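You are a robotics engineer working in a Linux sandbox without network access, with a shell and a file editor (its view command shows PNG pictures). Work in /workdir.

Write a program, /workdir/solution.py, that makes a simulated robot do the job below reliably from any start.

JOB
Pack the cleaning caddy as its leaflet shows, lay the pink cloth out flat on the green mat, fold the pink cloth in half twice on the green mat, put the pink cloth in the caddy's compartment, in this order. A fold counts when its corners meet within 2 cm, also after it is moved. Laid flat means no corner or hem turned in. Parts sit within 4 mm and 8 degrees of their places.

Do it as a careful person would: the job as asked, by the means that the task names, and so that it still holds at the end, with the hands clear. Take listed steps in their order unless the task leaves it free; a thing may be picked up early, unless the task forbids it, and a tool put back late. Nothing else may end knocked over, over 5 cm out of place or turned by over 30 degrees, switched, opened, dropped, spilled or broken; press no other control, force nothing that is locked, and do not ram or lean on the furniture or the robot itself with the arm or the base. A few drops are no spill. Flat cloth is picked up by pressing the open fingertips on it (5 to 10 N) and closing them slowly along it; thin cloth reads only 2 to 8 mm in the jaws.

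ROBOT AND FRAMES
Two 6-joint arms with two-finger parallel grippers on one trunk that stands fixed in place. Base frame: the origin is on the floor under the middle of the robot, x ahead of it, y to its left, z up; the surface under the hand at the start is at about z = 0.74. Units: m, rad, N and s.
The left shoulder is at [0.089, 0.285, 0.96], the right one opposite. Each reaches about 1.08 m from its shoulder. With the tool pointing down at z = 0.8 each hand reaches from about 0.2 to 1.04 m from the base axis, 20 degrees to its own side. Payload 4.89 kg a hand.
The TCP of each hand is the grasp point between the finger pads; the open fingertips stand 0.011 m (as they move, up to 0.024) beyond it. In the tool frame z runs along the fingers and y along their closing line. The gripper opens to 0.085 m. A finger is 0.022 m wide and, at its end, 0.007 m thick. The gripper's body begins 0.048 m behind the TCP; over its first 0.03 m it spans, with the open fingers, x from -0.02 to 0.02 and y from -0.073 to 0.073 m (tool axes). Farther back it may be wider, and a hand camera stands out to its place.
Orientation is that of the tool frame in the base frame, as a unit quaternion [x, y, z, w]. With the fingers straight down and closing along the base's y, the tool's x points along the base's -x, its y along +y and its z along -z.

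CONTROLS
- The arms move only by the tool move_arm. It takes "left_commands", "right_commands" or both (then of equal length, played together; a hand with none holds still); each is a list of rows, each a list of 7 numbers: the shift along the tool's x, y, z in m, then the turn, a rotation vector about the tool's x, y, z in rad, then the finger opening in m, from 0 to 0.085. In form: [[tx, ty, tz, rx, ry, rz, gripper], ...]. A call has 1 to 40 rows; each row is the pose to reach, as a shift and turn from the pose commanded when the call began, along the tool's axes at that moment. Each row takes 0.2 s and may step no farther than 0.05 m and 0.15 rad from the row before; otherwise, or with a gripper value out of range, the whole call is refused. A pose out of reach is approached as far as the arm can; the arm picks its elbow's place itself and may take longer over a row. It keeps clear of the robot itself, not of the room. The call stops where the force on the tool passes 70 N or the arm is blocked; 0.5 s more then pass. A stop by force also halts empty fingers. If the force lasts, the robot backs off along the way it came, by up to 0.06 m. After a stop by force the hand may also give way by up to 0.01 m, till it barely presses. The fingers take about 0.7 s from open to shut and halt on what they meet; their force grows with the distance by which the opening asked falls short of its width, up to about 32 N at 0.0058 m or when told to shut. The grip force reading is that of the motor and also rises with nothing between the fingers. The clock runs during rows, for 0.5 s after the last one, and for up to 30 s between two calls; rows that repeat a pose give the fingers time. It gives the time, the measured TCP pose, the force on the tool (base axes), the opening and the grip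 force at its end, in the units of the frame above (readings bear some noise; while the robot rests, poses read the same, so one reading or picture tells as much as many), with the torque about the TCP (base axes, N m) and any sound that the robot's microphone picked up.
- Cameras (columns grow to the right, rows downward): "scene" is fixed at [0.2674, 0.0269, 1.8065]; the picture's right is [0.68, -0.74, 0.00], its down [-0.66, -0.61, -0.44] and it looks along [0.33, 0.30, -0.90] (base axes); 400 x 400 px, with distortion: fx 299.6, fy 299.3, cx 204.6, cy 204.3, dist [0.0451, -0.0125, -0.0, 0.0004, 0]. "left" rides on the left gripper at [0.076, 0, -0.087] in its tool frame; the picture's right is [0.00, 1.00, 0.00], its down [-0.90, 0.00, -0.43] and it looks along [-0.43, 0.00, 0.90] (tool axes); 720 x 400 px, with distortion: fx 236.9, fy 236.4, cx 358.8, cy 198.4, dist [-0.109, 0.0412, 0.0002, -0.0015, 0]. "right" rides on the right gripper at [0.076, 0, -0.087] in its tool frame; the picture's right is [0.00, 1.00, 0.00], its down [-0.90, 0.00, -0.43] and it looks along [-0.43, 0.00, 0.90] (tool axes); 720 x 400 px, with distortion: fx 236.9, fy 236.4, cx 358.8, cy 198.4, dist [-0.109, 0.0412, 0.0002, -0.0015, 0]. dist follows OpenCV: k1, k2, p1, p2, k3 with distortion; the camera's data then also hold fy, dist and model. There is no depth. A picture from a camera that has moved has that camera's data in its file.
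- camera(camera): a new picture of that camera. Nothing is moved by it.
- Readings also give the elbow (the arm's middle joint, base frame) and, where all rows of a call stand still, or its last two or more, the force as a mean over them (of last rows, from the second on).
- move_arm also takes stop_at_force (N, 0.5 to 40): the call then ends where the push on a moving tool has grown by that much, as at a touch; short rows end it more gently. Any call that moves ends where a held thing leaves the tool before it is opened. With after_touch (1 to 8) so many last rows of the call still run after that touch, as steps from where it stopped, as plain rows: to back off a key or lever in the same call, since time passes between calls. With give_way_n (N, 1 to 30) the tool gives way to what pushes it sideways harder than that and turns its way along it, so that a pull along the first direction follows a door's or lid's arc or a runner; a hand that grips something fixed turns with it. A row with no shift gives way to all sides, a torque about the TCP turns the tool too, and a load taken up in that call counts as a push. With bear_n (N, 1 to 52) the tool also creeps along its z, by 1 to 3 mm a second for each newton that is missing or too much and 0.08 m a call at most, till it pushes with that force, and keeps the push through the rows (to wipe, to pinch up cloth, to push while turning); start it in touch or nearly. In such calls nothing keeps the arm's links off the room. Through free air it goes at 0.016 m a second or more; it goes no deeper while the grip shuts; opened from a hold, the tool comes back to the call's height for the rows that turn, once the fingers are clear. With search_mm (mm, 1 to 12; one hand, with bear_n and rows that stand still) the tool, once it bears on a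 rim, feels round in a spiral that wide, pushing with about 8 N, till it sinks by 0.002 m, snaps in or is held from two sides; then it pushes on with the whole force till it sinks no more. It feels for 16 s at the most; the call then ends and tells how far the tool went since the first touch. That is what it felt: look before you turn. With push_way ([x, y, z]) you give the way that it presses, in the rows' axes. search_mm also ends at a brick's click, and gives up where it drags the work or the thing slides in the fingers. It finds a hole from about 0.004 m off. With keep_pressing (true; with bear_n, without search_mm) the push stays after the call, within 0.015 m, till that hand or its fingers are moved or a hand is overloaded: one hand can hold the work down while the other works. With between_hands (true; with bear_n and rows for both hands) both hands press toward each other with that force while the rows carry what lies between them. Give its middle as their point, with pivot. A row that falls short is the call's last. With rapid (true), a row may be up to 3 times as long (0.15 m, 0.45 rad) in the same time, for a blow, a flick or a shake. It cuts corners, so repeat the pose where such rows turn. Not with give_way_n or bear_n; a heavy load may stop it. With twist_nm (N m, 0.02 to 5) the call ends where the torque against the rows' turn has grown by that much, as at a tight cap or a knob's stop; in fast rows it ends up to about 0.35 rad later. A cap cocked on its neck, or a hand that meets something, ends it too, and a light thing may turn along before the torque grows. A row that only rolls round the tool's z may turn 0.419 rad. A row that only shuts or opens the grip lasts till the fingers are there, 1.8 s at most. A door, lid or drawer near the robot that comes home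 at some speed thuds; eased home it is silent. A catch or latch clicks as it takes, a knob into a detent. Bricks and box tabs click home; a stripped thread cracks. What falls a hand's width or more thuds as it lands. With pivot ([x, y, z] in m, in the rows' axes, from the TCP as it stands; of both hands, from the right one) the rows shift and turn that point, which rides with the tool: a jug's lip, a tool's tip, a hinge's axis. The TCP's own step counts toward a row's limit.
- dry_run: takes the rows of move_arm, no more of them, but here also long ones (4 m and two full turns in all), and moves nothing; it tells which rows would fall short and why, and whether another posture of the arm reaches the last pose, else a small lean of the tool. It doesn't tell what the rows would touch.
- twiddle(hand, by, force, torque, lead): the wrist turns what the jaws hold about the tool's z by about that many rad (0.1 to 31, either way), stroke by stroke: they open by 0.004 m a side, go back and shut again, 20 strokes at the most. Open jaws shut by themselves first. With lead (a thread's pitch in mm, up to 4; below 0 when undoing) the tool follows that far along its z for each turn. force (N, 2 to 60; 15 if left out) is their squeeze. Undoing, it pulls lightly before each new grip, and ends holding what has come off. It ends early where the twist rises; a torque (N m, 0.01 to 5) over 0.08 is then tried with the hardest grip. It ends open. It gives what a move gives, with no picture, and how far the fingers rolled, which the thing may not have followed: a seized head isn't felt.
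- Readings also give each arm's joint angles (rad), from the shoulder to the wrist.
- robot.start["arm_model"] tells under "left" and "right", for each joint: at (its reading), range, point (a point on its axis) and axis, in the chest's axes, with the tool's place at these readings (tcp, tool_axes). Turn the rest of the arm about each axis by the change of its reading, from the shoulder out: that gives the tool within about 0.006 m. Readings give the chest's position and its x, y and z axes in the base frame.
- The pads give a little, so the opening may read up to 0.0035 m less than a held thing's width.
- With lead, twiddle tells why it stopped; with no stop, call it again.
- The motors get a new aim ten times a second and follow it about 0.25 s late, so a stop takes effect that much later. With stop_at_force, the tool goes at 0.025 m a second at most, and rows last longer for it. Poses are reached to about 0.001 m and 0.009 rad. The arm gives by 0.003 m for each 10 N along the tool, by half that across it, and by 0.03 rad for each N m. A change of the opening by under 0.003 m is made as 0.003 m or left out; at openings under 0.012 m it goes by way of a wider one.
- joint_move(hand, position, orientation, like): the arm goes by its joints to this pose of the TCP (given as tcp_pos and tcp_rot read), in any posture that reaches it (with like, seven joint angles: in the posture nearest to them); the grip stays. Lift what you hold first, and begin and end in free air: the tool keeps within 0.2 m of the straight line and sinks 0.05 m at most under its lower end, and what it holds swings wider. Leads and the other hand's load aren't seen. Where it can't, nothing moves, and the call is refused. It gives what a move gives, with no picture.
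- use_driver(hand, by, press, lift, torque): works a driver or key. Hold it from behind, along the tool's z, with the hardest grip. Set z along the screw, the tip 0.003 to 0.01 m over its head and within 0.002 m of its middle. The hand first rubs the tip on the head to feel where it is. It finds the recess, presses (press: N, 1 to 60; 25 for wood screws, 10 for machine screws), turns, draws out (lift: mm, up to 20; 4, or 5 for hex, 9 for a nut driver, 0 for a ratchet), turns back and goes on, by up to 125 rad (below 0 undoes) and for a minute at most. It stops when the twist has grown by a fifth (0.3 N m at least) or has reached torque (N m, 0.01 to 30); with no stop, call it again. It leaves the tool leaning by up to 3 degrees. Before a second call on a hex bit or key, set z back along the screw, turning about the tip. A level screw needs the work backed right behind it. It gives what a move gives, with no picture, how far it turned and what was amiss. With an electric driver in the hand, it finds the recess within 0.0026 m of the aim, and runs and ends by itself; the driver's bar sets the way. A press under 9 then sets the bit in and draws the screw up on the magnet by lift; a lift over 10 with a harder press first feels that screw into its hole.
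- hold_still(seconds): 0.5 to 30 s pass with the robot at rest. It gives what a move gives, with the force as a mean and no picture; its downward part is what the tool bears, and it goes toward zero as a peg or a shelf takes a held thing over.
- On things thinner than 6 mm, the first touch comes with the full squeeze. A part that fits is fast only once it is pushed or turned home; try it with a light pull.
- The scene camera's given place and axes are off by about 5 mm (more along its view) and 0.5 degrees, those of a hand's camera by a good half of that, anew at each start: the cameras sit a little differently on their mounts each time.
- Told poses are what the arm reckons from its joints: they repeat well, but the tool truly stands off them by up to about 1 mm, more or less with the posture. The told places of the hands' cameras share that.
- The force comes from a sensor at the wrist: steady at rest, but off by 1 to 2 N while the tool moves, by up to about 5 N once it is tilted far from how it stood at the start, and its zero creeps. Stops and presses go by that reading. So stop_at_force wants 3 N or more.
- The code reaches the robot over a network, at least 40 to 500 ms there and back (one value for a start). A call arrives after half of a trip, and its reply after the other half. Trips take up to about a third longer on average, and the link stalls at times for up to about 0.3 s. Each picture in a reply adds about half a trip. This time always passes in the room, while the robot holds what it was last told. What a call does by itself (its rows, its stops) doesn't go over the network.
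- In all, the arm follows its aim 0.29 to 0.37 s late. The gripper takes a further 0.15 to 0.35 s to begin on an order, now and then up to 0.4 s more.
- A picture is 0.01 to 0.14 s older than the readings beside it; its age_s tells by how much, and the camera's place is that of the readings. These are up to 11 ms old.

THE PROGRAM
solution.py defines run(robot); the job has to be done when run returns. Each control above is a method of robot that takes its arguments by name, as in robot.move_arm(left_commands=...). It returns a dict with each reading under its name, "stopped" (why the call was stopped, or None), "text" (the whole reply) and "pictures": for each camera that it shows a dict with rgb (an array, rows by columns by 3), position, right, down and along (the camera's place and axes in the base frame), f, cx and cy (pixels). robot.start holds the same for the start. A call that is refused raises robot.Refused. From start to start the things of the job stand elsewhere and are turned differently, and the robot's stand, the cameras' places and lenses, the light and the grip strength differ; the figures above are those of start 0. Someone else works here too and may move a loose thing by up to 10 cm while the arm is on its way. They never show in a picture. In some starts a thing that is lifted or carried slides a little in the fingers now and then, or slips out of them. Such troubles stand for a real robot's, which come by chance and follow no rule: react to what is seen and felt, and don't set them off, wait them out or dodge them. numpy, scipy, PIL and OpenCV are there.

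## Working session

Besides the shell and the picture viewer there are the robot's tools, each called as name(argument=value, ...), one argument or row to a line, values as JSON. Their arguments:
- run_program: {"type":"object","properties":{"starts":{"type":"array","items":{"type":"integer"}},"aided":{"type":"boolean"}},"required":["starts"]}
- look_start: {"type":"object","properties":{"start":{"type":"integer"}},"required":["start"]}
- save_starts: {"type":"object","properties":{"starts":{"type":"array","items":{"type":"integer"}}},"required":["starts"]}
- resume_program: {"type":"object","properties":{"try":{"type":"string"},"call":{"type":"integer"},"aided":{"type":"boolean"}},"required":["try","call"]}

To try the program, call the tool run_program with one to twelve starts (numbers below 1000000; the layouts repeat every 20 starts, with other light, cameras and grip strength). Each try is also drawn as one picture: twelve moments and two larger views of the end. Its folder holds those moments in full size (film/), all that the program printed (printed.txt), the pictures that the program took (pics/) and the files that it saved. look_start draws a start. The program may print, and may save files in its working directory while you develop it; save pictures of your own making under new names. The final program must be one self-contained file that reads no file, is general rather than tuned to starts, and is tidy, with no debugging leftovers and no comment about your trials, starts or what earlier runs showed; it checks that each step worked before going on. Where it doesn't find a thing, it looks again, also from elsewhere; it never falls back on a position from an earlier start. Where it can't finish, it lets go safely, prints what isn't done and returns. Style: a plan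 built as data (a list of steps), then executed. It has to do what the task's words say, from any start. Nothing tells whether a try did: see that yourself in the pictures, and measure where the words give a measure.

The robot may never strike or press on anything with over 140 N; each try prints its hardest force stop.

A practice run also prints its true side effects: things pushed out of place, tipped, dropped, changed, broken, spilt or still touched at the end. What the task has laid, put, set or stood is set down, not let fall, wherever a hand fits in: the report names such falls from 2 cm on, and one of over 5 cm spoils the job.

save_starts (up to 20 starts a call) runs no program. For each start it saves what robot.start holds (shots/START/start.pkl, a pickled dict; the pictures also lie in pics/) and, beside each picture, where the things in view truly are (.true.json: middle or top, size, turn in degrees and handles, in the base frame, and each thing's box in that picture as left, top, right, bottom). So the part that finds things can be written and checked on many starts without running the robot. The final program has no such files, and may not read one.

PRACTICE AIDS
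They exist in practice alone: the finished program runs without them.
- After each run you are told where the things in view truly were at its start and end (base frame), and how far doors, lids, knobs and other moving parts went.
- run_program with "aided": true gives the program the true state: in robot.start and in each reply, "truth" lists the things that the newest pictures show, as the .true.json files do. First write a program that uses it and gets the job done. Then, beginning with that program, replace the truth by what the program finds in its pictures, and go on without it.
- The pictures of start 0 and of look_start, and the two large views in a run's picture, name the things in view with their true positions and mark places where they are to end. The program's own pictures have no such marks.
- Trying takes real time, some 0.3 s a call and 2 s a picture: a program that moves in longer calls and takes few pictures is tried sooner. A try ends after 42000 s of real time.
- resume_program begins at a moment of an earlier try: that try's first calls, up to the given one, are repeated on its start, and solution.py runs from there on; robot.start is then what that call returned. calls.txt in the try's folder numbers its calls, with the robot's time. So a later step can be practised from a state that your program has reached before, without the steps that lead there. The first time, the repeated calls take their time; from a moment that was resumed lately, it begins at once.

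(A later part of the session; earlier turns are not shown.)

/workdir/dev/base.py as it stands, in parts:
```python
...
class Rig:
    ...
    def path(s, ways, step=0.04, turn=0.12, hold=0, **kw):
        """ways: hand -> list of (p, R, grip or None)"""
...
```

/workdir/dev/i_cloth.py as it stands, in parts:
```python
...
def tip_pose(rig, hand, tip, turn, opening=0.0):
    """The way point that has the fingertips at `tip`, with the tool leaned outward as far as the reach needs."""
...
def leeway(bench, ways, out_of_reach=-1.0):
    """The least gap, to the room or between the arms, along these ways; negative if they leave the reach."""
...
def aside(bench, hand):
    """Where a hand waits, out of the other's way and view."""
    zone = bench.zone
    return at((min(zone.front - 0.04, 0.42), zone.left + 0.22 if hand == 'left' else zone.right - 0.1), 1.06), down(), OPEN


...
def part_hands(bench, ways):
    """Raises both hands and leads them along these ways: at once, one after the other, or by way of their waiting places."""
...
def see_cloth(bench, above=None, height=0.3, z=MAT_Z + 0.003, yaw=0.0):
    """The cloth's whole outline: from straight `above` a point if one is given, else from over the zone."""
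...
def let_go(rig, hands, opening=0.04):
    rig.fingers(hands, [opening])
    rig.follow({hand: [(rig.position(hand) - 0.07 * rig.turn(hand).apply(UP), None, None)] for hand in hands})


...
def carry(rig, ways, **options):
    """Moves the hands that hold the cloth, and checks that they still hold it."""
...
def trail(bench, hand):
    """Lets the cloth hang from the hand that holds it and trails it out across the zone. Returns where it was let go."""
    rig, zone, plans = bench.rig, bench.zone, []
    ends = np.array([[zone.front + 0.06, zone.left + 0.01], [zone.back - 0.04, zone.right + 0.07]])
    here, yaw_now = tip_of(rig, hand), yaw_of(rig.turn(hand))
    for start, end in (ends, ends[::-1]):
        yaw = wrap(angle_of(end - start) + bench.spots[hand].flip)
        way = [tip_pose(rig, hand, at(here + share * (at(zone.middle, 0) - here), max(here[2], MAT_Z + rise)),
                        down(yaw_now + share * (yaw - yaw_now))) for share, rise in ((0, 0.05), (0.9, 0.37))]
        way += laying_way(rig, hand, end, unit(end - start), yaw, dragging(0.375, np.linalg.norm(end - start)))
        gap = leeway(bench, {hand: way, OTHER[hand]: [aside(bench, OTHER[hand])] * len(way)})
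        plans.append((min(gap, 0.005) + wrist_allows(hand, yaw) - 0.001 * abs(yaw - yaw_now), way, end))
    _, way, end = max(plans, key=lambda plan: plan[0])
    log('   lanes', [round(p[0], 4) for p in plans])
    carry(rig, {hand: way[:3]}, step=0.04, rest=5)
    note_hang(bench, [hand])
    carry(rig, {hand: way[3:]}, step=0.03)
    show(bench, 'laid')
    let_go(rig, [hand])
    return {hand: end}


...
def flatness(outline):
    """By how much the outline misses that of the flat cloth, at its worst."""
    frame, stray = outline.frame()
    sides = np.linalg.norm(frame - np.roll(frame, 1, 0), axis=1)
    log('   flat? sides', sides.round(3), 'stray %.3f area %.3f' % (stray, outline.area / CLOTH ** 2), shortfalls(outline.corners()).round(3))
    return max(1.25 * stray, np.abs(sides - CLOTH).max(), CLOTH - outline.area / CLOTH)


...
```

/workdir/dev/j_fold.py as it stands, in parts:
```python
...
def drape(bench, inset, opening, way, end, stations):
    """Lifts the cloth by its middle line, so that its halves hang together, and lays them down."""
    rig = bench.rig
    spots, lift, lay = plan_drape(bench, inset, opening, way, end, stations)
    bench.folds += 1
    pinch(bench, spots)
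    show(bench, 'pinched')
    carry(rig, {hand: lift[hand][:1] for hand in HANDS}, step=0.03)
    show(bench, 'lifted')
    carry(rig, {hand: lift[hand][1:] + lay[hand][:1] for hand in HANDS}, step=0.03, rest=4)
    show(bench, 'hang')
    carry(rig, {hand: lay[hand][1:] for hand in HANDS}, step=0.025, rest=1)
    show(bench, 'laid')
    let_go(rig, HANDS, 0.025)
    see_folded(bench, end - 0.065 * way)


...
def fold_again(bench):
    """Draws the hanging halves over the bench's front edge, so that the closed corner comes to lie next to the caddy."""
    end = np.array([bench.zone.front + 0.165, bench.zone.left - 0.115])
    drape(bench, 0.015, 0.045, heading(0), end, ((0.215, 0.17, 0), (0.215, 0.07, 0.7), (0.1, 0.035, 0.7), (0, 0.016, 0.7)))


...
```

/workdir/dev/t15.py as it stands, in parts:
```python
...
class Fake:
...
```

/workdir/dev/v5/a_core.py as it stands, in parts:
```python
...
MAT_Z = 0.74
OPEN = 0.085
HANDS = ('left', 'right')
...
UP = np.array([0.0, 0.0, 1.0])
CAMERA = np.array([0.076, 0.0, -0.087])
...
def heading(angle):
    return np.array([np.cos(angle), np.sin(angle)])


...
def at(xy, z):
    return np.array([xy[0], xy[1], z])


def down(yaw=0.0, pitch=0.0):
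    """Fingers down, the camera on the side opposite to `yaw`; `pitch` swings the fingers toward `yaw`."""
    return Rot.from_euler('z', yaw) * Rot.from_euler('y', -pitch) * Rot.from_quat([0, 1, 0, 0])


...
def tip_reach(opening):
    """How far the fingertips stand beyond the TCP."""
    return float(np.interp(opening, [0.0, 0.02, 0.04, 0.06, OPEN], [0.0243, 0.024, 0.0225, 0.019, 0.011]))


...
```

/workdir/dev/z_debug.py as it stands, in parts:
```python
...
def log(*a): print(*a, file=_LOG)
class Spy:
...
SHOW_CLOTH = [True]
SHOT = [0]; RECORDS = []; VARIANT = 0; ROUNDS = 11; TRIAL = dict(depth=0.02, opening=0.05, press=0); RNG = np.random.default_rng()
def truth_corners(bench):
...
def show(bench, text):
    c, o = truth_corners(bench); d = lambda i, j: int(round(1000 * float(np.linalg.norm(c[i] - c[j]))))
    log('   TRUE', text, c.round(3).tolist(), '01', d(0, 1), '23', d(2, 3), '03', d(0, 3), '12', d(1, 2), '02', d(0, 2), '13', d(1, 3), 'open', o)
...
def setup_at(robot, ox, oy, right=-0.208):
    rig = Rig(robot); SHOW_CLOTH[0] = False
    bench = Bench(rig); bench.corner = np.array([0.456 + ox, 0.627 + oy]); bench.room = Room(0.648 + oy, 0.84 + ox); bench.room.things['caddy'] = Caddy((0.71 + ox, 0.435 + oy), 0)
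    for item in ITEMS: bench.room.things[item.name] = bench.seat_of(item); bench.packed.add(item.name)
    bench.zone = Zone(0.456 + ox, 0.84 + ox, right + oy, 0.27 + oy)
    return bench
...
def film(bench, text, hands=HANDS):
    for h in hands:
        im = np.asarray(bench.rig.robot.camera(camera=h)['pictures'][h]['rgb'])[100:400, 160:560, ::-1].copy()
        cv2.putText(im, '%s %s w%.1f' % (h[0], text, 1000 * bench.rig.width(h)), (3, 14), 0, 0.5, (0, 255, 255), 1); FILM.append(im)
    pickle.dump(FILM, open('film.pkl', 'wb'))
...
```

```bash
cd /workdir; cat dev/off.py; cat > dev/t27.py <<'EOF'
import sys; sys.path.insert(0,'/workdir/dev')
import t15; from t15 import *
out=[]
t15.log=lambda *a: out.append(' '.join(str(x) for x in a)) if any(k in str(a[0]) for k in ('drapes','part')) else None
for n in ('show','note_pinch','film','note_hang'): setattr(t15,n,lambda *a:None)
class O:
    def __init__(s,mid,hx,hy,yaw=0):
        s.c=np.array(mid)+(np.array([[-1,-1],[1,-1],[1,1],[-1,1]])*[hx,hy])@np.array([heading(yaw),heading(yaw+np.pi/2)]); s.middle=np.array(mid); s.line=s.c
    def frame(s): return s.c,0.0
    def corners(s): return s.c
for ox,oy in [(0,0),(-.05,-.05),(0,.05),(.1,.1),(.1,.05),(.05,.05),(-.05,.1),(-.1,-.05),(0,-.05),(-.1,.1),(-.05,0),(-.1,.05)]:
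    f=Fake([0.5,0.1,1.1]); bench=setup_at(f,ox,oy); out.clear()
    bench.find_caddy=lambda *a: None
    bench.cloth=O(bench.zone.middle,0.148,0.148,0.1)
    def see(bench,above=None,height=0.3,z=0,yaw=0.0):
        turn=down(yaw,-0.15); tcp=at(above,MAT_Z+height)-turn.apply(CAMERA)
        part_hands(bench,{'left':[tip_pose(bench.rig,'left',tcp+turn.apply(UP)*tip_reach(OPEN),turn,OPEN)],'right':[aside(bench,'right')]})
        return O(above,0.148/bench.folds,0.074)
    t15.see_cloth=see
    oc=t15.carry
    def carry2(rig,ways,**k):
        g=leeway(bench,ways)
        if g<0.003: out.append('carry %.3f'%g)
        oc(rig,ways,**k)
    t15.carry=carry2
    for st in (fold_once,fold_again,stow):
        out.append('|'+st.__name__)
        try: st(bench)
        except Trouble as e: out.append('TROUBLE %s'%e)
    t15.carry=oc
    print((ox,oy),' '.join(o.strip() for o in out))
EOF
time python3 dev/t27.py
```

```text
import sys,pickle,glob
def use(*names):
    g=sys._getframe(1).f_globals
    for n in names: exec(compile(open(f'/workdir/dev/{n}.py').read(),n,'exec'),g)
def notes(pat='runs/01[78]_start*'):
    for d in sorted(glob.glob('/workdir/'+pat)):
        N=pickle.load(open(d+'/notes.pkl','rb'))
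        if len(N)>3: yield d.split('/')[-1],N
(0, 0) |fold_once drapes [0.007, 0.007] part [0.005] |fold_again drapes [-0.009] carry -0.006 carry -0.006 carry -0.006 part [0.0, -0.001, -0.002, -0.003, -0.004] |stow part [0.164] part [0.026]
(-0.05, -0.05) |fold_once drapes [0.007, 0.007] part [-0.001, -0.123, 0.069] |fold_again drapes [-0.009] carry -0.006 carry -0.006 carry -0.006 part [-0.006, -0.007, -0.008, -0.009, -0.01] |stow part [0.161] part [0.019]
(0, 0.05) |fold_once drapes [0.007, 0.007] part [0.01] |fold_again drapes [-0.009] carry -0.006 carry -0.006 carry -0.006 part [0.037] |stow part [0.164] part [0.036]
(0.1, 0.1) |fold_once drapes [0.007, -0.017] part [0.049] |fold_again drapes [-0.009] carry -0.006 carry -0.006 carry -0.006 part [0.069] |stow part [0.164] part [0.038]
(0.1, 0.05) |fold_once drapes [0.007, -0.009] part [0.044] |fold_again drapes [-0.009] carry -0.006 carry -0.006 carry -0.006 part [0.069] |stow part [0.164] part [0.031]
(0.05, 0.05) |fold_once drapes [0.007, 0.007] part [0.006] |fold_again drapes [-0.009] carry -0.006 carry -0.006 carry -0.006 part [0.0, -0.001, -0.002, -0.003, -0.004] |stow part [0.164] part [0.033]
(-0.05, 0.1) |fold_once drapes [0.007, 0.007] part [0.015] |fold_again drapes [-0.009] carry -0.006 carry -0.006 carry -0.006 part [0.0, -0.001, -0.002, -0.003, -0.004] |stow part [0.164] part [0.038]
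(-0.1, -0.05) |fold_once drapes [0.007, 0.007] part [-0.007, -0.125, 0.057] |fold_again drapes [-0.009] carry -0.006 carry -0.006 carry -0.006 part [-0.006, -0.007, -0.008, -0.009, -0.01] |stow part [0.153] part [0.02]
(0, -0.05) |fold_once drapes [0.007, 0.007] part [0.001, -0.108, 0.053] |fold_again drapes [-0.009] carry -0.006 carry -0.006 carry -0.006 part [0.0, -0.001, -0.002, -0.003, -0.004] |stow part [0.164] part [0.018]
(-0.1, 0.1) |fold_once drapes [0.007, 0.007] part [0.014] |fold_again drapes [-0.009] carry -0.006 carry -0.006 carry -0.006 part [0.0, -0.001, -0.002, -0.003, -0.004] |stow part [0.164] part [0.038]
(-0.05, 0) |fold_once drapes [0.007, 0.007] part [0.003] |fold_again drapes [-0.009] carry -0.006 carry -0.006 carry -0.006 part [0.001, 0.0, -0.001, -0.002, -0.003] |stow part [0.164] part [0.029]
(-0.1, 0.05) |fold_once drapes [0.007, 0.007] part [0.005] |fold_again drapes [-0.009] carry -0.006 carry -0.006 carry -0.006 part [-0.006, -0.007, -0.008, -0.009, -0.01] |stow part [0.164] part [0.038]
real	0m25.847s
user	0m25.475s
sys	0m0.348s
```

```bash
cd /workdir; cat > dev/r9.py <<'EOF'
def run(robot):
    robot = Spy(robot); bench = setup_at(robot, 0, 0); rig = bench.rig
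    bench.cloth = see_cloth(bench); flatness(bench.cloth)
    for step in (fold_once, fold_again, stow):
        try: log('==', step.__name__); step(bench)
        except Trouble as e: log('TROUBLE', e); print('TROUBLE', step.__name__, e); break
    print('clock', robot.clock)
EOF
dev/mk.sh h_outline.py i_cloth.py j_fold.py k_plan.py z_debug.py r9.py; sed -n 165,175p runs/032_start301/calls.txt; grep -n "#171\|#170\|#172" runs/032_start301/log.txt | cut -c1-200
```

```text
165 384.3 s move_arm
166 387.8 s move_arm
167 389.9 s move_arm
168 394.4 s move_arm
169 396.7 s move_arm
170 401.3 s move_arm
171 401.6 s camera
172 408.1 s move_arm
173 421.6 s move_arm
174 423.6 s move_arm
175 423.8 s camera
237:#170 t=401.3 l[0.6428, 0.0299, 1.1103] F[0.0, 0.4, -0.2] w0.0852 r[0.4157, -0.3083, 1.0582] F[-0.6, 0.3, -0.3] w0.0848  (16s)
238:#171 pic left
243:#172 t=408.1 l[0.6776, 0.1586, 0.7694] F[-0.2, 0.6, -0.1] w0.0404 r[0.6716, -0.0948, 0.7711] F[-0.5, 0.3, -0.4] w0.0400  (16s)
```

resume_program(
  try="032_start301",
  call=171,
  aided=true,
)

```text
start 301: the program ran to its end; ended at 474 s after 26 calls; force stops 0; side effects: none; picture: runs/035_start301/film.png
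truly, at the start (base frame, m): alcohol bottle middle [0.556, 0.574, 0.789], turned -53.0 degrees; contact cleaner can middle [0.526, 0.287, 0.792], turned 127.0 degrees; swab tube middle [0.489, 0.531, 0.785], turned -112.0 degrees; flux pen middle [0.533, 0.389, 0.799], turned -90.0 degrees; grease pot middle [0.519, 0.069, 0.765], turned -143.0 degrees; solder tube middle [0.729, 0.187, 0.783], turned 54.0 degrees; pink cloth middle [0.771, -0.018, 0.759], its own corners [[0.732, -0.047, 0.741], [0.704, 0.018, 0.761], [0.694, -0.006, 0.764], [0.894, -0.104, 0.754]], 24% lying open; green mat top [0.798, -0.012, 0.74], turned 90.0 degrees; caddy's compartment top [0.71, 0.373, 0.745], turned 90.0 degrees; direction contact pad middle [0.523, -0.25, 0.75], turned -90.0 degrees; cleaning caddy middle [0.71, 0.435, 0.755], turned -90.0 degrees; direction key middle [0.713, -0.265, 0.747], turned -90.0 degrees; menu key middle [0.773, -0.215, 0.747], turned -90.0 degrees; front shell middle [0.613, -0.315, 0.752], turned -90.0 degrees; button contact pad middle [0.523, -0.325, 0.75], turned -90.0 degrees; menu key middle [0.773, -0.265, 0.747], turned -90.0 degrees
truly, at the end (base frame, m): alcohol bottle middle [0.775, 0.566, 0.794], turned -53.0 degrees; contact cleaner can middle [0.775, 0.507, 0.797], turned 127.0 degrees; swab tube middle [0.709, 0.565, 0.79], turned -112.0 degrees; flux pen middle [0.71, 0.507, 0.804], turned -90.0 degrees; grease pot middle [0.643, 0.565, 0.77], turned -143.0 degrees; solder tube middle [0.644, 0.507, 0.788], turned 54.0 degrees; pink cloth middle [0.538, 0.191, 0.746], its own corners [[0.493, 0.078, 0.746], [0.492, 0.081, 0.741], [0.42, 0.196, 0.733], [0.427, 0.229, 0.725]], 39% lying open; green mat top [0.798, -0.012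, 0.74], turned 90.0 degrees; caddy's compartment top [0.71, 0.373, 0.745], turned 90.0 degrees; button contact pad middle [0.523, -0.325, 0.75], turned -90.0 degrees; direction contact pad middle [0.523, -0.25, 0.75], turned -90.0 degrees; menu contact pad middle [0.523, -0.395, 0.75], turned -90.0 degrees; front shell middle [0.613, -0.315, 0.752], turned -90.0 degrees; pad circuit board middle [0.523, -0.53, 0.753], turned -90.0 degrees; back shell middle [0.613, -0.52, 0.748], turned -90.0 degrees; direction key middle [0.713, -0.265, 0.747], turned -90.0 degrees
TROUBLE fold_again the fold is not neat
clock 473.4
```

```bash
cd /workdir; cut -c1-260 runs/035_start301/log.txt; ls runs/035_start301
```

```text
   part [0.236]
#1 t=403.9 l[0.6413, 0.0309, 1.1135] F[0.6, -0.1, -0.3] w0.0852 r[0.4167, -0.3077, 1.0601] F[-0.8, 0.4, -0.4] w0.0848  (5s)
#2 pic left
   TRUE seen 1 [[0.821, -0.122, 0.741], [0.828, 0.173, 0.748], [0.533, 0.187, 0.741], [0.524, -0.107, 0.741]] 01 295 23 294 03 297 12 295 02 422 13 413 open 0.99
   flat? sides [0.295 0.296 0.297 0.294] stray 0.004 area 1.011 [0.003 0.    0.    0.003]
== fold_once
   drapes [0.007, 0.007]
#3 t=409.0 l[0.6783, 0.1566, 0.7687] F[-0.4, 0.2, 0.9] w0.0404 r[0.6714, -0.0995, 0.7708] F[-0.5, 0.6, -0.3] w0.0400  (11s)
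#4 t=417.7 l[0.6789, 0.1568, 0.7656] F[-0.9, 0.6, 7.2] M[0.03, -0.03, 0.02] w0.0023 r[0.6716, -0.1, 0.7664] F[0.0, 1.3, 7.5] M[0.0, -0.08, -0.02] w0.0029 bear_n=7  (98s)
   PINCH left try 0 open 0.040 w 0.0023 corner 1 133mm
   PINCH right try 0 open 0.040 w 0.0029 corner 3 131mm
   TRUE pinched [[0.803, -0.121, 0.741], [0.811, 0.175, 0.748], [0.549, 0.188, 0.741], [0.541, -0.11, 0.741]] 01 296 23 298 03 262 12 262 02 400 13 393 open 0.9
#5 t=419.9 l[0.6783, 0.16, 0.9315] F[-0.1, 0.3, -0.3] w0.0023 r[0.6714, -0.1004, 0.931] F[-0.7, 0.2, -1.0] w0.0029  (35s)
   TRUE lifted [[0.69, -0.114, 0.773], [0.687, 0.18, 0.773], [0.666, 0.184, 0.773], [0.687, -0.106, 0.774]] 01 294 23 291 03 9 12 21 02 299 13 286 open 0.08
#6 t=424.2 l[0.7668, -0.0941, 0.9333] F[-0.6, 0.9, -0.4] w0.0023 r[0.5063, -0.0946, 0.9342] F[0.0, -0.2, -0.6] w0.0029  (62s)
   TRUE hang [[0.49, -0.105, 0.775], [0.785, -0.101, 0.775], [0.793, -0.083, 0.774], [0.502, -0.103, 0.776]] 01 295 23 292 03 12 12 20 02 304 13 283 open 0.07
#7 t=427.6 l[0.7666, 0.1173, 0.7756] F[-3.2, 2.1, 2.2] w0.0023 r[0.5065, 0.117, 0.7746] F[-1.7, 1.4, -2.0] w0.0029  (43s)
   TRUE laid [[0.491, -0.028, 0.744], [0.786, -0.027, 0.749], [0.793, -0.024, 0.741], [0.495, -0.024, 0.742]] 01 295 23 298 03 6 12 11 02 302 13 291 open 0.5
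#8 t=429.1 l[0.7666, 0.1172, 0.7756] F[-3.0, 2.1, 2.5] w0.0252 r[0.5066, 0.1169, 0.7748] F[-1.9, 1.2, -1.8] w0.0248  (13s)
#9 t=430.3 l[0.7671, 0.1514, 0.8363] F[-2.4, 1.1, 1.6] w0.0252 r[0.5072, 0.1512, 0.836] F[-1.8, 0.8, -1.6] w0.0248  (6s)
   part [0.053]
#10 t=434.4 l[0.6352, -0.0215, 0.9227] F[0.6, -0.2, -0.5] w0.0852 r[0.4163, -0.3078, 1.0616] F[-0.5, 0.4, -0.6] w0.0852  (7s)
#11 pic left
   TRUE seen 2 [[0.491, -0.028, 0.744], [0.786, -0.026, 0.749], [0.793, -0.023, 0.741], [0.495, -0.024, 0.742]] 01 295 23 298 03 6 12 11 02 302 13 291 open 0.5
   folded? sides [0.1515 0.3028 0.1493 0.3033] stray 0.0029
== fold_again
   drapes [-0.007]
#12 t=439.4 l[0.6372, 0.1067, 0.7684] F[0.1, 0.2, 0.8] w0.0452 r[0.6392, -0.0148, 0.7675] F[-1.1, 0.8, -0.2] w0.0452  (10s)
#13 t=447.9 l[0.6381, 0.1065, 0.7663] F[0.1, -1.2, 6.8] M[-0.02, -0.01, 0.02] w0.0072 r[0.6393, -0.0146, 0.7675] F[0.5, 1.0, 7.0] M[0.04, -0.1, -0.02] w0.0032 bear_n=7  (117s)
   PINCH left try 0 open 0.045 w 0.0072 corner 3 182mm
   PINCH right try 0 open 0.045 w 0.0032 corner 1 130mm
   TRUE pinched [[0.507, -0.025, 0.743], [0.769, -0.025, 0.749], [0.785, -0.017, 0.741], [0.506, -0.02, 0.743]] 01 262 23 279 03 5 12 20 02 278 13 263 open 0.45
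#14 t=449.9 l[0.637, 0.1071, 0.9304] F[-0.7, -0.9, -0.1] w0.0023 r[0.638, -0.0136, 0.93] F[-0.6, 1.1, -0.7] w0.0029  (36s)
   TRUE lifted [[0.627, -0.02, 0.771], [0.645, -0.02, 0.774], [0.669, 0.048, 0.741], [0.568, 0.141, 0.741]] 01 18 23 137 03 174 12 79 02 85 13 181 open 0.14
#15 t=453.6 l[0.4055, 0.2137, 0.9344] F[0.3, -0.3, 0.2] w0.0023 r[0.4061, 0.0953, 0.9345] F[-0.4, 0.2, -0.2] w0.0029  (54s)
   TRUE hang [[0.404, 0.086, 0.775], [0.412, 0.088, 0.778], [0.397, 0.212, 0.704], [0.389, 0.229, 0.709]] 01 9 23 19 03 158 12 145 02 145 13 159 open 0.13
#16 t=457.8 l[0.6357, 0.215, 0.7747] F[-3.0, 2.6, -0.2] w0.0023 r[0.6363, 0.0936, 0.776] F[-0.9, 0.4, -1.8] w0.0029  (54s)
   TRUE laid [[0.492, 0.078, 0.745], [0.491, 0.081, 0.741], [0.42, 0.196, 0.733], [0.428, 0.228, 0.725]] 01 5 23 34 03 164 12 135 02 139 13 161 open 0.38
#17 t=459.5 l[0.6364, 0.2155, 0.7744] F[-3.1, 3.4, 0.2] w0.0252 r[0.6362, 0.0937, 0.776] F[-1.0, -0.4, -1.8] w0.0248  (21s)
   TEXT right hand out of reach, approached as far as the arm can: row 2 (row 2: joint 3 at its end (1 is at the shoulder); short by 0.024 m and 0.0 rad)
#18 t=460.7 l[0.6818, 0.2158, 0.828] F[-3.6, 3.1, 0.0] w0.0252 r[0.6636, 0.0925, 0.8126] F[-1.0, -0.3, -1.8] w0.0248  (11s)
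   part [0.0, -0.001, -0.002, -0.003, -0.004]
#19 t=465.6 l[0.6176, 0.1547, 0.9229] F[-0.2, 1.1, -0.2] w0.0852 r[0.4158, -0.3079, 1.061] F[-0.4, 0.3, -0.4] w0.0852  (14s)
#20 pic left
   TRUE seen 3 [[0.493, 0.078, 0.746], [0.492, 0.081, 0.741], [0.42, 0.196, 0.733], [0.427, 0.229, 0.725]] 01 6 23 35 03 166 12 136 02 139 13 162 open 0.39
   part [0.165]
#21 t=468.6 l[0.6422, 0.0315, 1.1128] F[-0.5, -0.1, -0.1] w0.0852 r[0.4158, -0.308, 1.0598] F[-0.4, 0.5, -0.1] w0.0852  (7s)
#22 pic left
   TRUE seen 4 [[0.493, 0.078, 0.746], [0.492, 0.081, 0.741], [0.42, 0.196, 0.733], [0.427, 0.229, 0.725]] 01 6 23 35 03 166 12 136 02 139 13 162 open 0.39
   part [0.174]
#23 t=470.8 l[0.7618, 0.0307, 1.1146] F[-0.5, 0.2, 0.9] w0.0852 r[0.4165, -0.3082, 1.0606] F[-0.6, 0.0, -0.5] w0.0852  (6s)
#24 pic left
   TRUE seen 5 [[0.493, 0.078, 0.746], [0.492, 0.081, 0.741], [0.42, 0.196, 0.733], [0.427, 0.229, 0.725]] 01 6 23 35 03 166 12 136 02 139 13 162 open 0.39
   part [0.176]
#25 t=473.4 l[0.5621, 0.0313, 1.1116] F[0.0, -0.3, 0.4] w0.0852 r[0.4159, -0.3077, 1.06] F[-0.6, 0.0, -0.6] w0.0852  (7s)
#26 pic left
   TRUE seen 6 [[0.493, 0.078, 0.746], [0.492, 0.081, 0.741], [0.42, 0.196, 0.733], [0.427, 0.229, 0.725]] 01 6 23 35 03 166 12 136 02 139 13 162 open 0.39
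   folded? sides [0.1104 0.3054 0.2386 0.1907] stray 0.1060
TROUBLE the fold is not neat
calls.txt
cloth.pkl
film
film.png
log.txt
pics
printed.txt
snap_01.jpg
snap_02.jpg
snap_03.jpg
snap_04.jpg
snap_05.jpg
snap_06.jpg
solution.py
```

View /workdir/runs/035_start301/film.png

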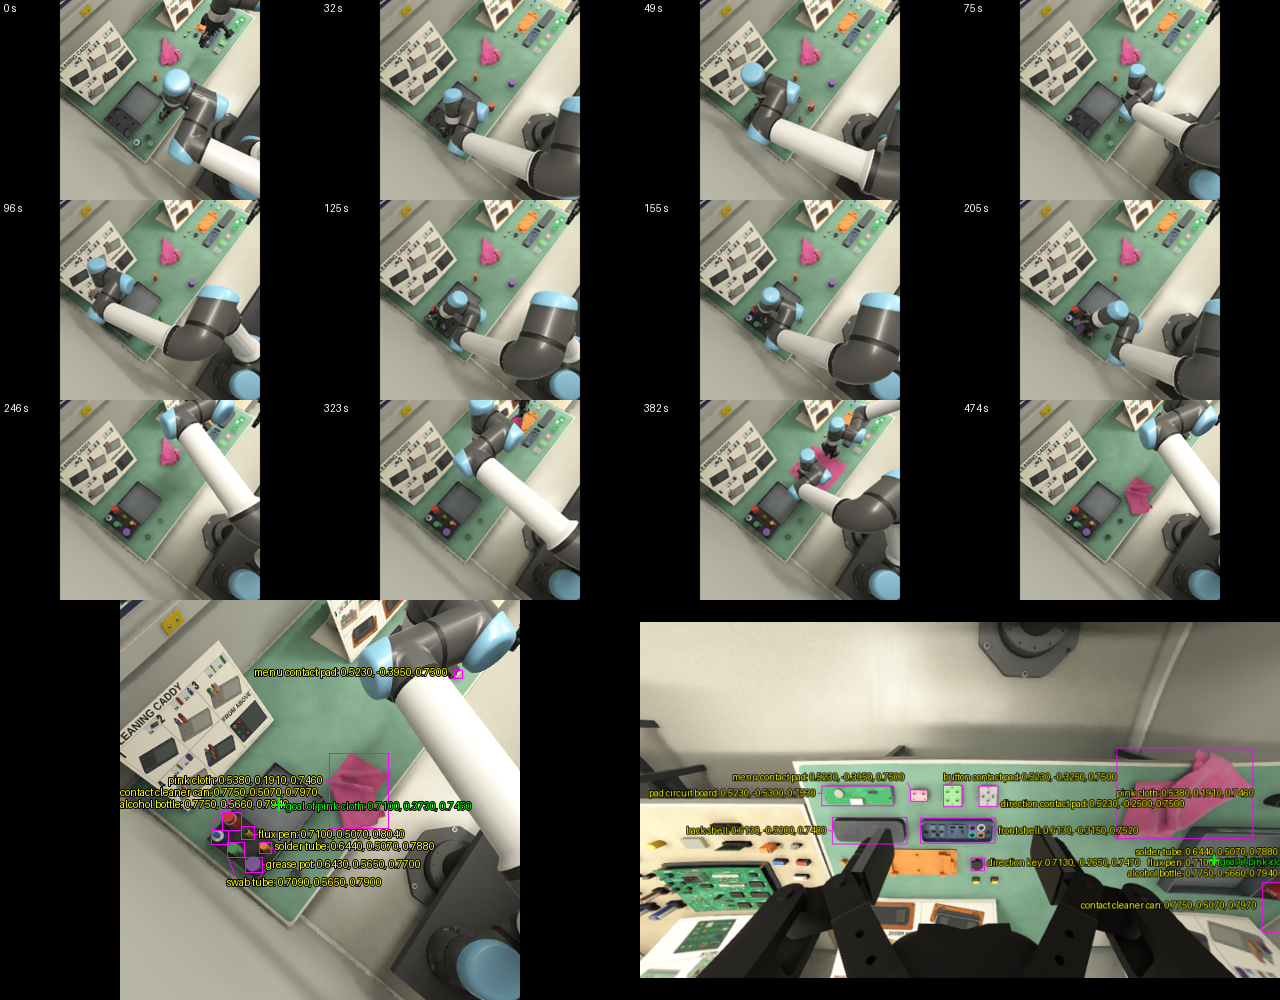

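```bash
cd /workdir; python3 - <<'EOF'
import re
s=open('dev/j_fold.py').read()
s=s.replace("drape(bench, 0.015, 0.045, heading(0), end,","drape(bench, 0.015, TRIAL['gather'], heading(0), end,")
s=s.replace("""    show(bench, 'pinched')
    carry(rig, {hand: lift[hand][:1] for hand in HANDS}, step=0.03)
    show(bench, 'lifted')
""","""    show(bench, 'pinched'); film(bench, 'pinched', HANDS if bench.folds == 2 else ())
    carry(rig, {hand: lift[hand][:1] for hand in HANDS}, step=0.03)
    show(bench, 'lifted'); film(bench, 'lifted', HANDS if bench.folds == 2 else ())
""")
s=s.replace("""    show(bench, 'laid')
    let_go(rig, HANDS, 0.025)""","""    show(bench, 'laid'); film(bench, 'laid', HANDS if bench.folds == 2 else ())
    let_go(rig, HANDS, 0.025)""")
open('dev/j_fold.py','w').write(s)
s=open('dev/z_debug.py').read()
s=s.replace("TRIAL = dict(depth=0.02, opening=0.05, press=0)","TRIAL = dict(depth=0.02, opening=0.05, press=0, gather=0.066)")
open('dev/z_debug.py','w').write(s)
EOF
dev/mk.sh h_outline.py i_cloth.py j_fold.py k_plan.py z_debug.py r9.py; cat dev/films.py dev/snaps.py dev/zoom.py
```

```text
import sys,pickle,cv2,numpy as np
F=pickle.load(open(sys.argv[1]+'/film.pkl','rb')); cols=int(sys.argv[2]); z=float(sys.argv[3]) if len(sys.argv)>3 else 1
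if len(sys.argv)>4: F=[F[int(i)] for i in sys.argv[4].split(',')]
elif cols%2==0 and len(F)%(2*cols)==0: F=[f for i in range(0,len(F),2*cols) for f in F[i:i+2*cols:2]+F[i+1:i+2*cols:2]]
F=[cv2.resize(f,None,fx=z,fy=z,interpolation=cv2.INTER_CUBIC) for f in F]
while len(F)%cols: F.append(F[0]*0)
cv2.imwrite('/workdir/my/a.png',np.vstack([np.hstack(F[i:i+cols]) for i in range(0,len(F),cols)]))
import sys,glob,cv2,numpy as np
# usage: snaps.py size maxcols dir...
size=int(sys.argv[1]); mc=int(sys.argv[2]); rows=[]
for d in sys.argv[3:]:
    ims=[cv2.resize(cv2.imread(f),(size,size),interpolation=cv2.INTER_AREA) for f in sorted(glob.glob(d+'/**/snap_*.jpg',recursive=True))[1:]]
    for im in ims: cv2.putText(im,d.split('/')[-1][-8:],(4,size-6),0,0.45,(255,255,255),1)
    rows+=[ims[i:i+mc] for i in range(0,len(ims),mc)]
n=max(map(len,rows))
cv2.imwrite('/workdir/my/a.png',np.vstack([np.hstack(r+[np.zeros((size,size,3),np.uint8)]*(n-len(r))) for r in rows]))
import sys,os; sys.path.insert(0,'/workdir/dev')
from off import *
use('a_core','b_room','c_sight','d_items','h_outline')
# usage: zoom.py cols half cell run:k,k ...
cols=int(sys.argv[1]); half=float(sys.argv[2]); cell=float(sys.argv[3]); ims=[]
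for a in sys.argv[4:]:
    d,ks=a.split(':'); R=pickle.load(open(sorted(glob.glob('/workdir/runs/*'+d+'/cloth.pkl'))[-1],'rb'))
    for r in ([r for r in R if str(r['n']) in ks.split(',')] if ks[0]!='-' else R[int(ks):]):
        v=View(r['pic'],r['tcp'],Rot.from_quat(r['quat']),r['width']); o=spot_cloth(v); g=Grid(o.middle,half,cell); P=g.points(MAT_Z+0.003)
        c=v.sample(v.colour,P); m=cloth_mask(v,P); L=c[...,0]; w=ndimage.gaussian_filter(m*1.,0.03/cell); base=ndimage.gaussian_filter(L*m,0.03/cell)/np.maximum(w,1e-3)
        im=np.clip(c*1.25,0,1); e=np.clip(0.65+2.2*(L/np.maximum(base,1e-3)-1),0,1); im[m]=(e[...,None]*[1,0.75,0.85])[m]; im=(im*255).astype(np.uint8)[:,:,::-1].copy()
        px=lambda p: tuple(int(round(x)) for x in ((np.asarray(p)[:2]-g.low)/g.cell)[::-1])
        if r['truth']:
          for i,p in enumerate(r['truth']['own_corners']): cv2.circle(im,px(v.on_level(v.project(p),MAT_Z+0.003)[0]),5,[(255,0,0),(0,255,255),(255,255,0),(0,0,0)][i],2)
        for i in r.get('taken',()): cv2.drawMarker(im,px(r['tips'][i][0]),(255,255,255),cv2.MARKER_TILTED_CROSS,14,1)
        im=im[::-1,::-1].copy(); cv2.putText(im,'%s #%d %.2f'%(d[-3:],r['n'],r['truth']['lies_open'] if r['truth'] else 0),(3,14),0,0.5,(0,255,255),1); ims.append(im[:int(2*half/cell),:int(2*half/cell)])
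while len(ims)%cols: ims.append(ims[0]*0)
cv2.imwrite('/workdir/my/a.png',np.vstack([np.hstack(ims[i:i+cols]) for i in range(0,len(ims),cols)]))
```

resume_program(
  try="032_start301",
  call=171,
  aided=true,
)

```text
start 301: the program ran to its end; ended at 473 s after 26 calls; force stops 0; side effects: none; picture: runs/036_start301/film.png
truly, at the start (base frame, m): alcohol bottle middle [0.556, 0.574, 0.789], turned -53.0 degrees; contact cleaner can middle [0.526, 0.287, 0.792], turned 127.0 degrees; swab tube middle [0.489, 0.531, 0.785], turned -112.0 degrees; flux pen middle [0.533, 0.389, 0.799], turned -90.0 degrees; grease pot middle [0.519, 0.069, 0.765], turned -143.0 degrees; solder tube middle [0.729, 0.187, 0.783], turned 54.0 degrees; pink cloth middle [0.771, -0.018, 0.759], its own corners [[0.732, -0.047, 0.741], [0.704, 0.018, 0.761], [0.694, -0.006, 0.764], [0.894, -0.104, 0.754]], 24% lying open; green mat top [0.798, -0.012, 0.74], turned 90.0 degrees; caddy's compartment top [0.71, 0.373, 0.745], turned 90.0 degrees; direction contact pad middle [0.523, -0.25, 0.75], turned -90.0 degrees; cleaning caddy middle [0.71, 0.435, 0.755], turned -90.0 degrees; direction key middle [0.713, -0.265, 0.747], turned -90.0 degrees; menu key middle [0.773, -0.215, 0.747], turned -90.0 degrees; front shell middle [0.613, -0.315, 0.752], turned -90.0 degrees; button contact pad middle [0.523, -0.325, 0.75], turned -90.0 degrees; menu key middle [0.773, -0.265, 0.747], turned -90.0 degrees
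truly, at the end (base frame, m): alcohol bottle middle [0.775, 0.566, 0.794], turned -53.0 degrees; contact cleaner can middle [0.775, 0.507, 0.797], turned 127.0 degrees; swab tube middle [0.709, 0.565, 0.79], turned -112.0 degrees; flux pen middle [0.71, 0.507, 0.804], turned -90.0 degrees; grease pot middle [0.643, 0.565, 0.77], turned -143.0 degrees; solder tube middle [0.644, 0.507, 0.788], turned 54.0 degrees; pink cloth middle [0.573, 0.157, 0.747], its own corners [[0.504, 0.081, 0.746], [0.509, 0.087, 0.741], [0.48, 0.115, 0.741], [0.503, 0.086, 0.745]], 27% lying open; caddy's compartment top [0.71, 0.373, 0.745], turned 90.0 degrees; button contact pad middle [0.523, -0.325, 0.75], turned -90.0 degrees; direction contact pad middle [0.523, -0.25, 0.75], turned -90.0 degrees; menu contact pad middle [0.523, -0.395, 0.75], turned -90.0 degrees; front shell middle [0.613, -0.315, 0.752], turned -90.0 degrees; cleaning caddy middle [0.71, 0.435, 0.755], turned -90.0 degrees; pad circuit board middle [0.523, -0.53, 0.753], turned -90.0 degrees; back shell middle [0.613, -0.52, 0.748], turned -90.0 degrees; direction key middle [0.713, -0.265, 0.747], turned -90.0 degrees
TROUBLE fold_again the fold is not neat
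clock 472.8
```

```bash
cd /workdir; sed -n '/== fold_again/,$p' runs/036_start301/log.txt | cut -c1-230 | grep -v "pic "; python3 dev/films.py runs/036_start301 3 1; python3 - <<'EOF'
import cv2,numpy as np
a=cv2.imread('/workdir/my/a.png'); b=cv2.resize(cv2.imread('/workdir/runs/036_start301/snap_03.jpg'),(600,600)); cv2.imwrite('/workdir/my/a.png',np.hstack([a,b]))
EOF
```

```text
== fold_again
   drapes [-0.006]
#12 t=443.9 l[0.6379, 0.1074, 0.7641] F[-0.2, 0.3, 0.8] w0.0664 r[0.6382, -0.0149, 0.7637] F[-0.2, 0.0, -0.4] w0.0664  (13s)
#13 t=453.2 l[0.6377, 0.1068, 0.7662] F[-0.1, -1.3, 7.7] M[-0.1, -0.02, 0.01] w0.0044 r[0.6384, -0.0145, 0.7674] F[-2.4, 1.6, 6.8] M[0.02, -0.07, 0.0] w0.0044 bear_n=7  (120s)
   PINCH left try 0 open 0.066 w 0.0044 corner 3 175mm
   PINCH right try 0 open 0.066 w 0.0044 corner 3 118mm
   TRUE pinched [[0.518, -0.027, 0.744], [0.757, -0.023, 0.748], [0.776, -0.011, 0.741], [0.52, -0.023, 0.742]] 01 239 23 256 03 5 12 24 02 259 13 237 open 0.41
#16 t=455.9 l[0.6379, 0.1064, 0.9308] F[0.1, -0.9, -0.5] w0.0044 r[0.6381, -0.0147, 0.9302] F[-1.1, 0.8, -0.9] w0.0044  (24s)
   TRUE lifted [[0.625, -0.028, 0.787], [0.657, -0.019, 0.791], [0.641, 0.01, 0.759], [0.627, -0.021, 0.787]] 01 33 23 44 03 7 12 46 02 50 13 30 open 0.07
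#19 t=460.3 l[0.4059, 0.215, 0.9351] F[-0.3, -0.2, -0.2] w0.0044 r[0.406, 0.0944, 0.9351] F[-0.3, 0.6, -0.7] w0.0044  (36s)
   TRUE hang [[0.388, 0.08, 0.793], [0.419, 0.089, 0.795], [0.406, 0.119, 0.764], [0.39, 0.089, 0.792]] 01 32 23 44 03 9 12 45 02 52 13 29 open 0.07
#20 t=464.5 l[0.6366, 0.2162, 0.7747] F[-2.7, 1.7, 0.3] w0.0044 r[0.6352, 0.0937, 0.7756] F[-0.9, 1.3, -1.4] w0.0044  (50s)
   TRUE laid [[0.504, 0.081, 0.746], [0.509, 0.087, 0.741], [0.48, 0.115, 0.741], [0.503, 0.086, 0.745]] 01 9 23 37 03 5 12 40 02 42 13 7 open 0.25
#23 t=466.8 l[0.6363, 0.2163, 0.7748] F[-2.5, 3.0, 0.6] w0.0252 r[0.6353, 0.0938, 0.7754] F[-1.0, -0.1, -1.4] w0.0252  (16s)
   TEXT right hand out of reach, approached as far as the arm can: row 2 (row 2: joint 3 at its end (1 is at the shoulder); short by 0.023 m and 0.0 rad)
#24 t=468.1 l[0.6814, 0.2166, 0.8277] F[-2.7, 2.8, 0.1] w0.0252 r[0.6645, 0.0913, 0.8131] F[-1.1, -0.5, -1.5] w0.0252  (10s)
   part [0.0, -0.001, -0.002, -0.003, -0.004]
#25 t=472.8 l[0.6193, 0.1543, 0.9227] F[-0.2, 0.7, -0.2] w0.0848 r[0.4167, -0.3084, 1.0615] F[-0.7, 0.3, -0.6] w0.0852  (9s)
   TRUE seen 3 [[0.504, 0.081, 0.746], [0.509, 0.087, 0.741], [0.48, 0.115, 0.741], [0.503, 0.086, 0.745]] 01 9 23 37 03 5 12 40 02 42 13 7 open 0.27
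   folded? sides [0.1599 0.1734 0.1534 0.1468] stray 0.0230
TROUBLE the fold is not neat
```

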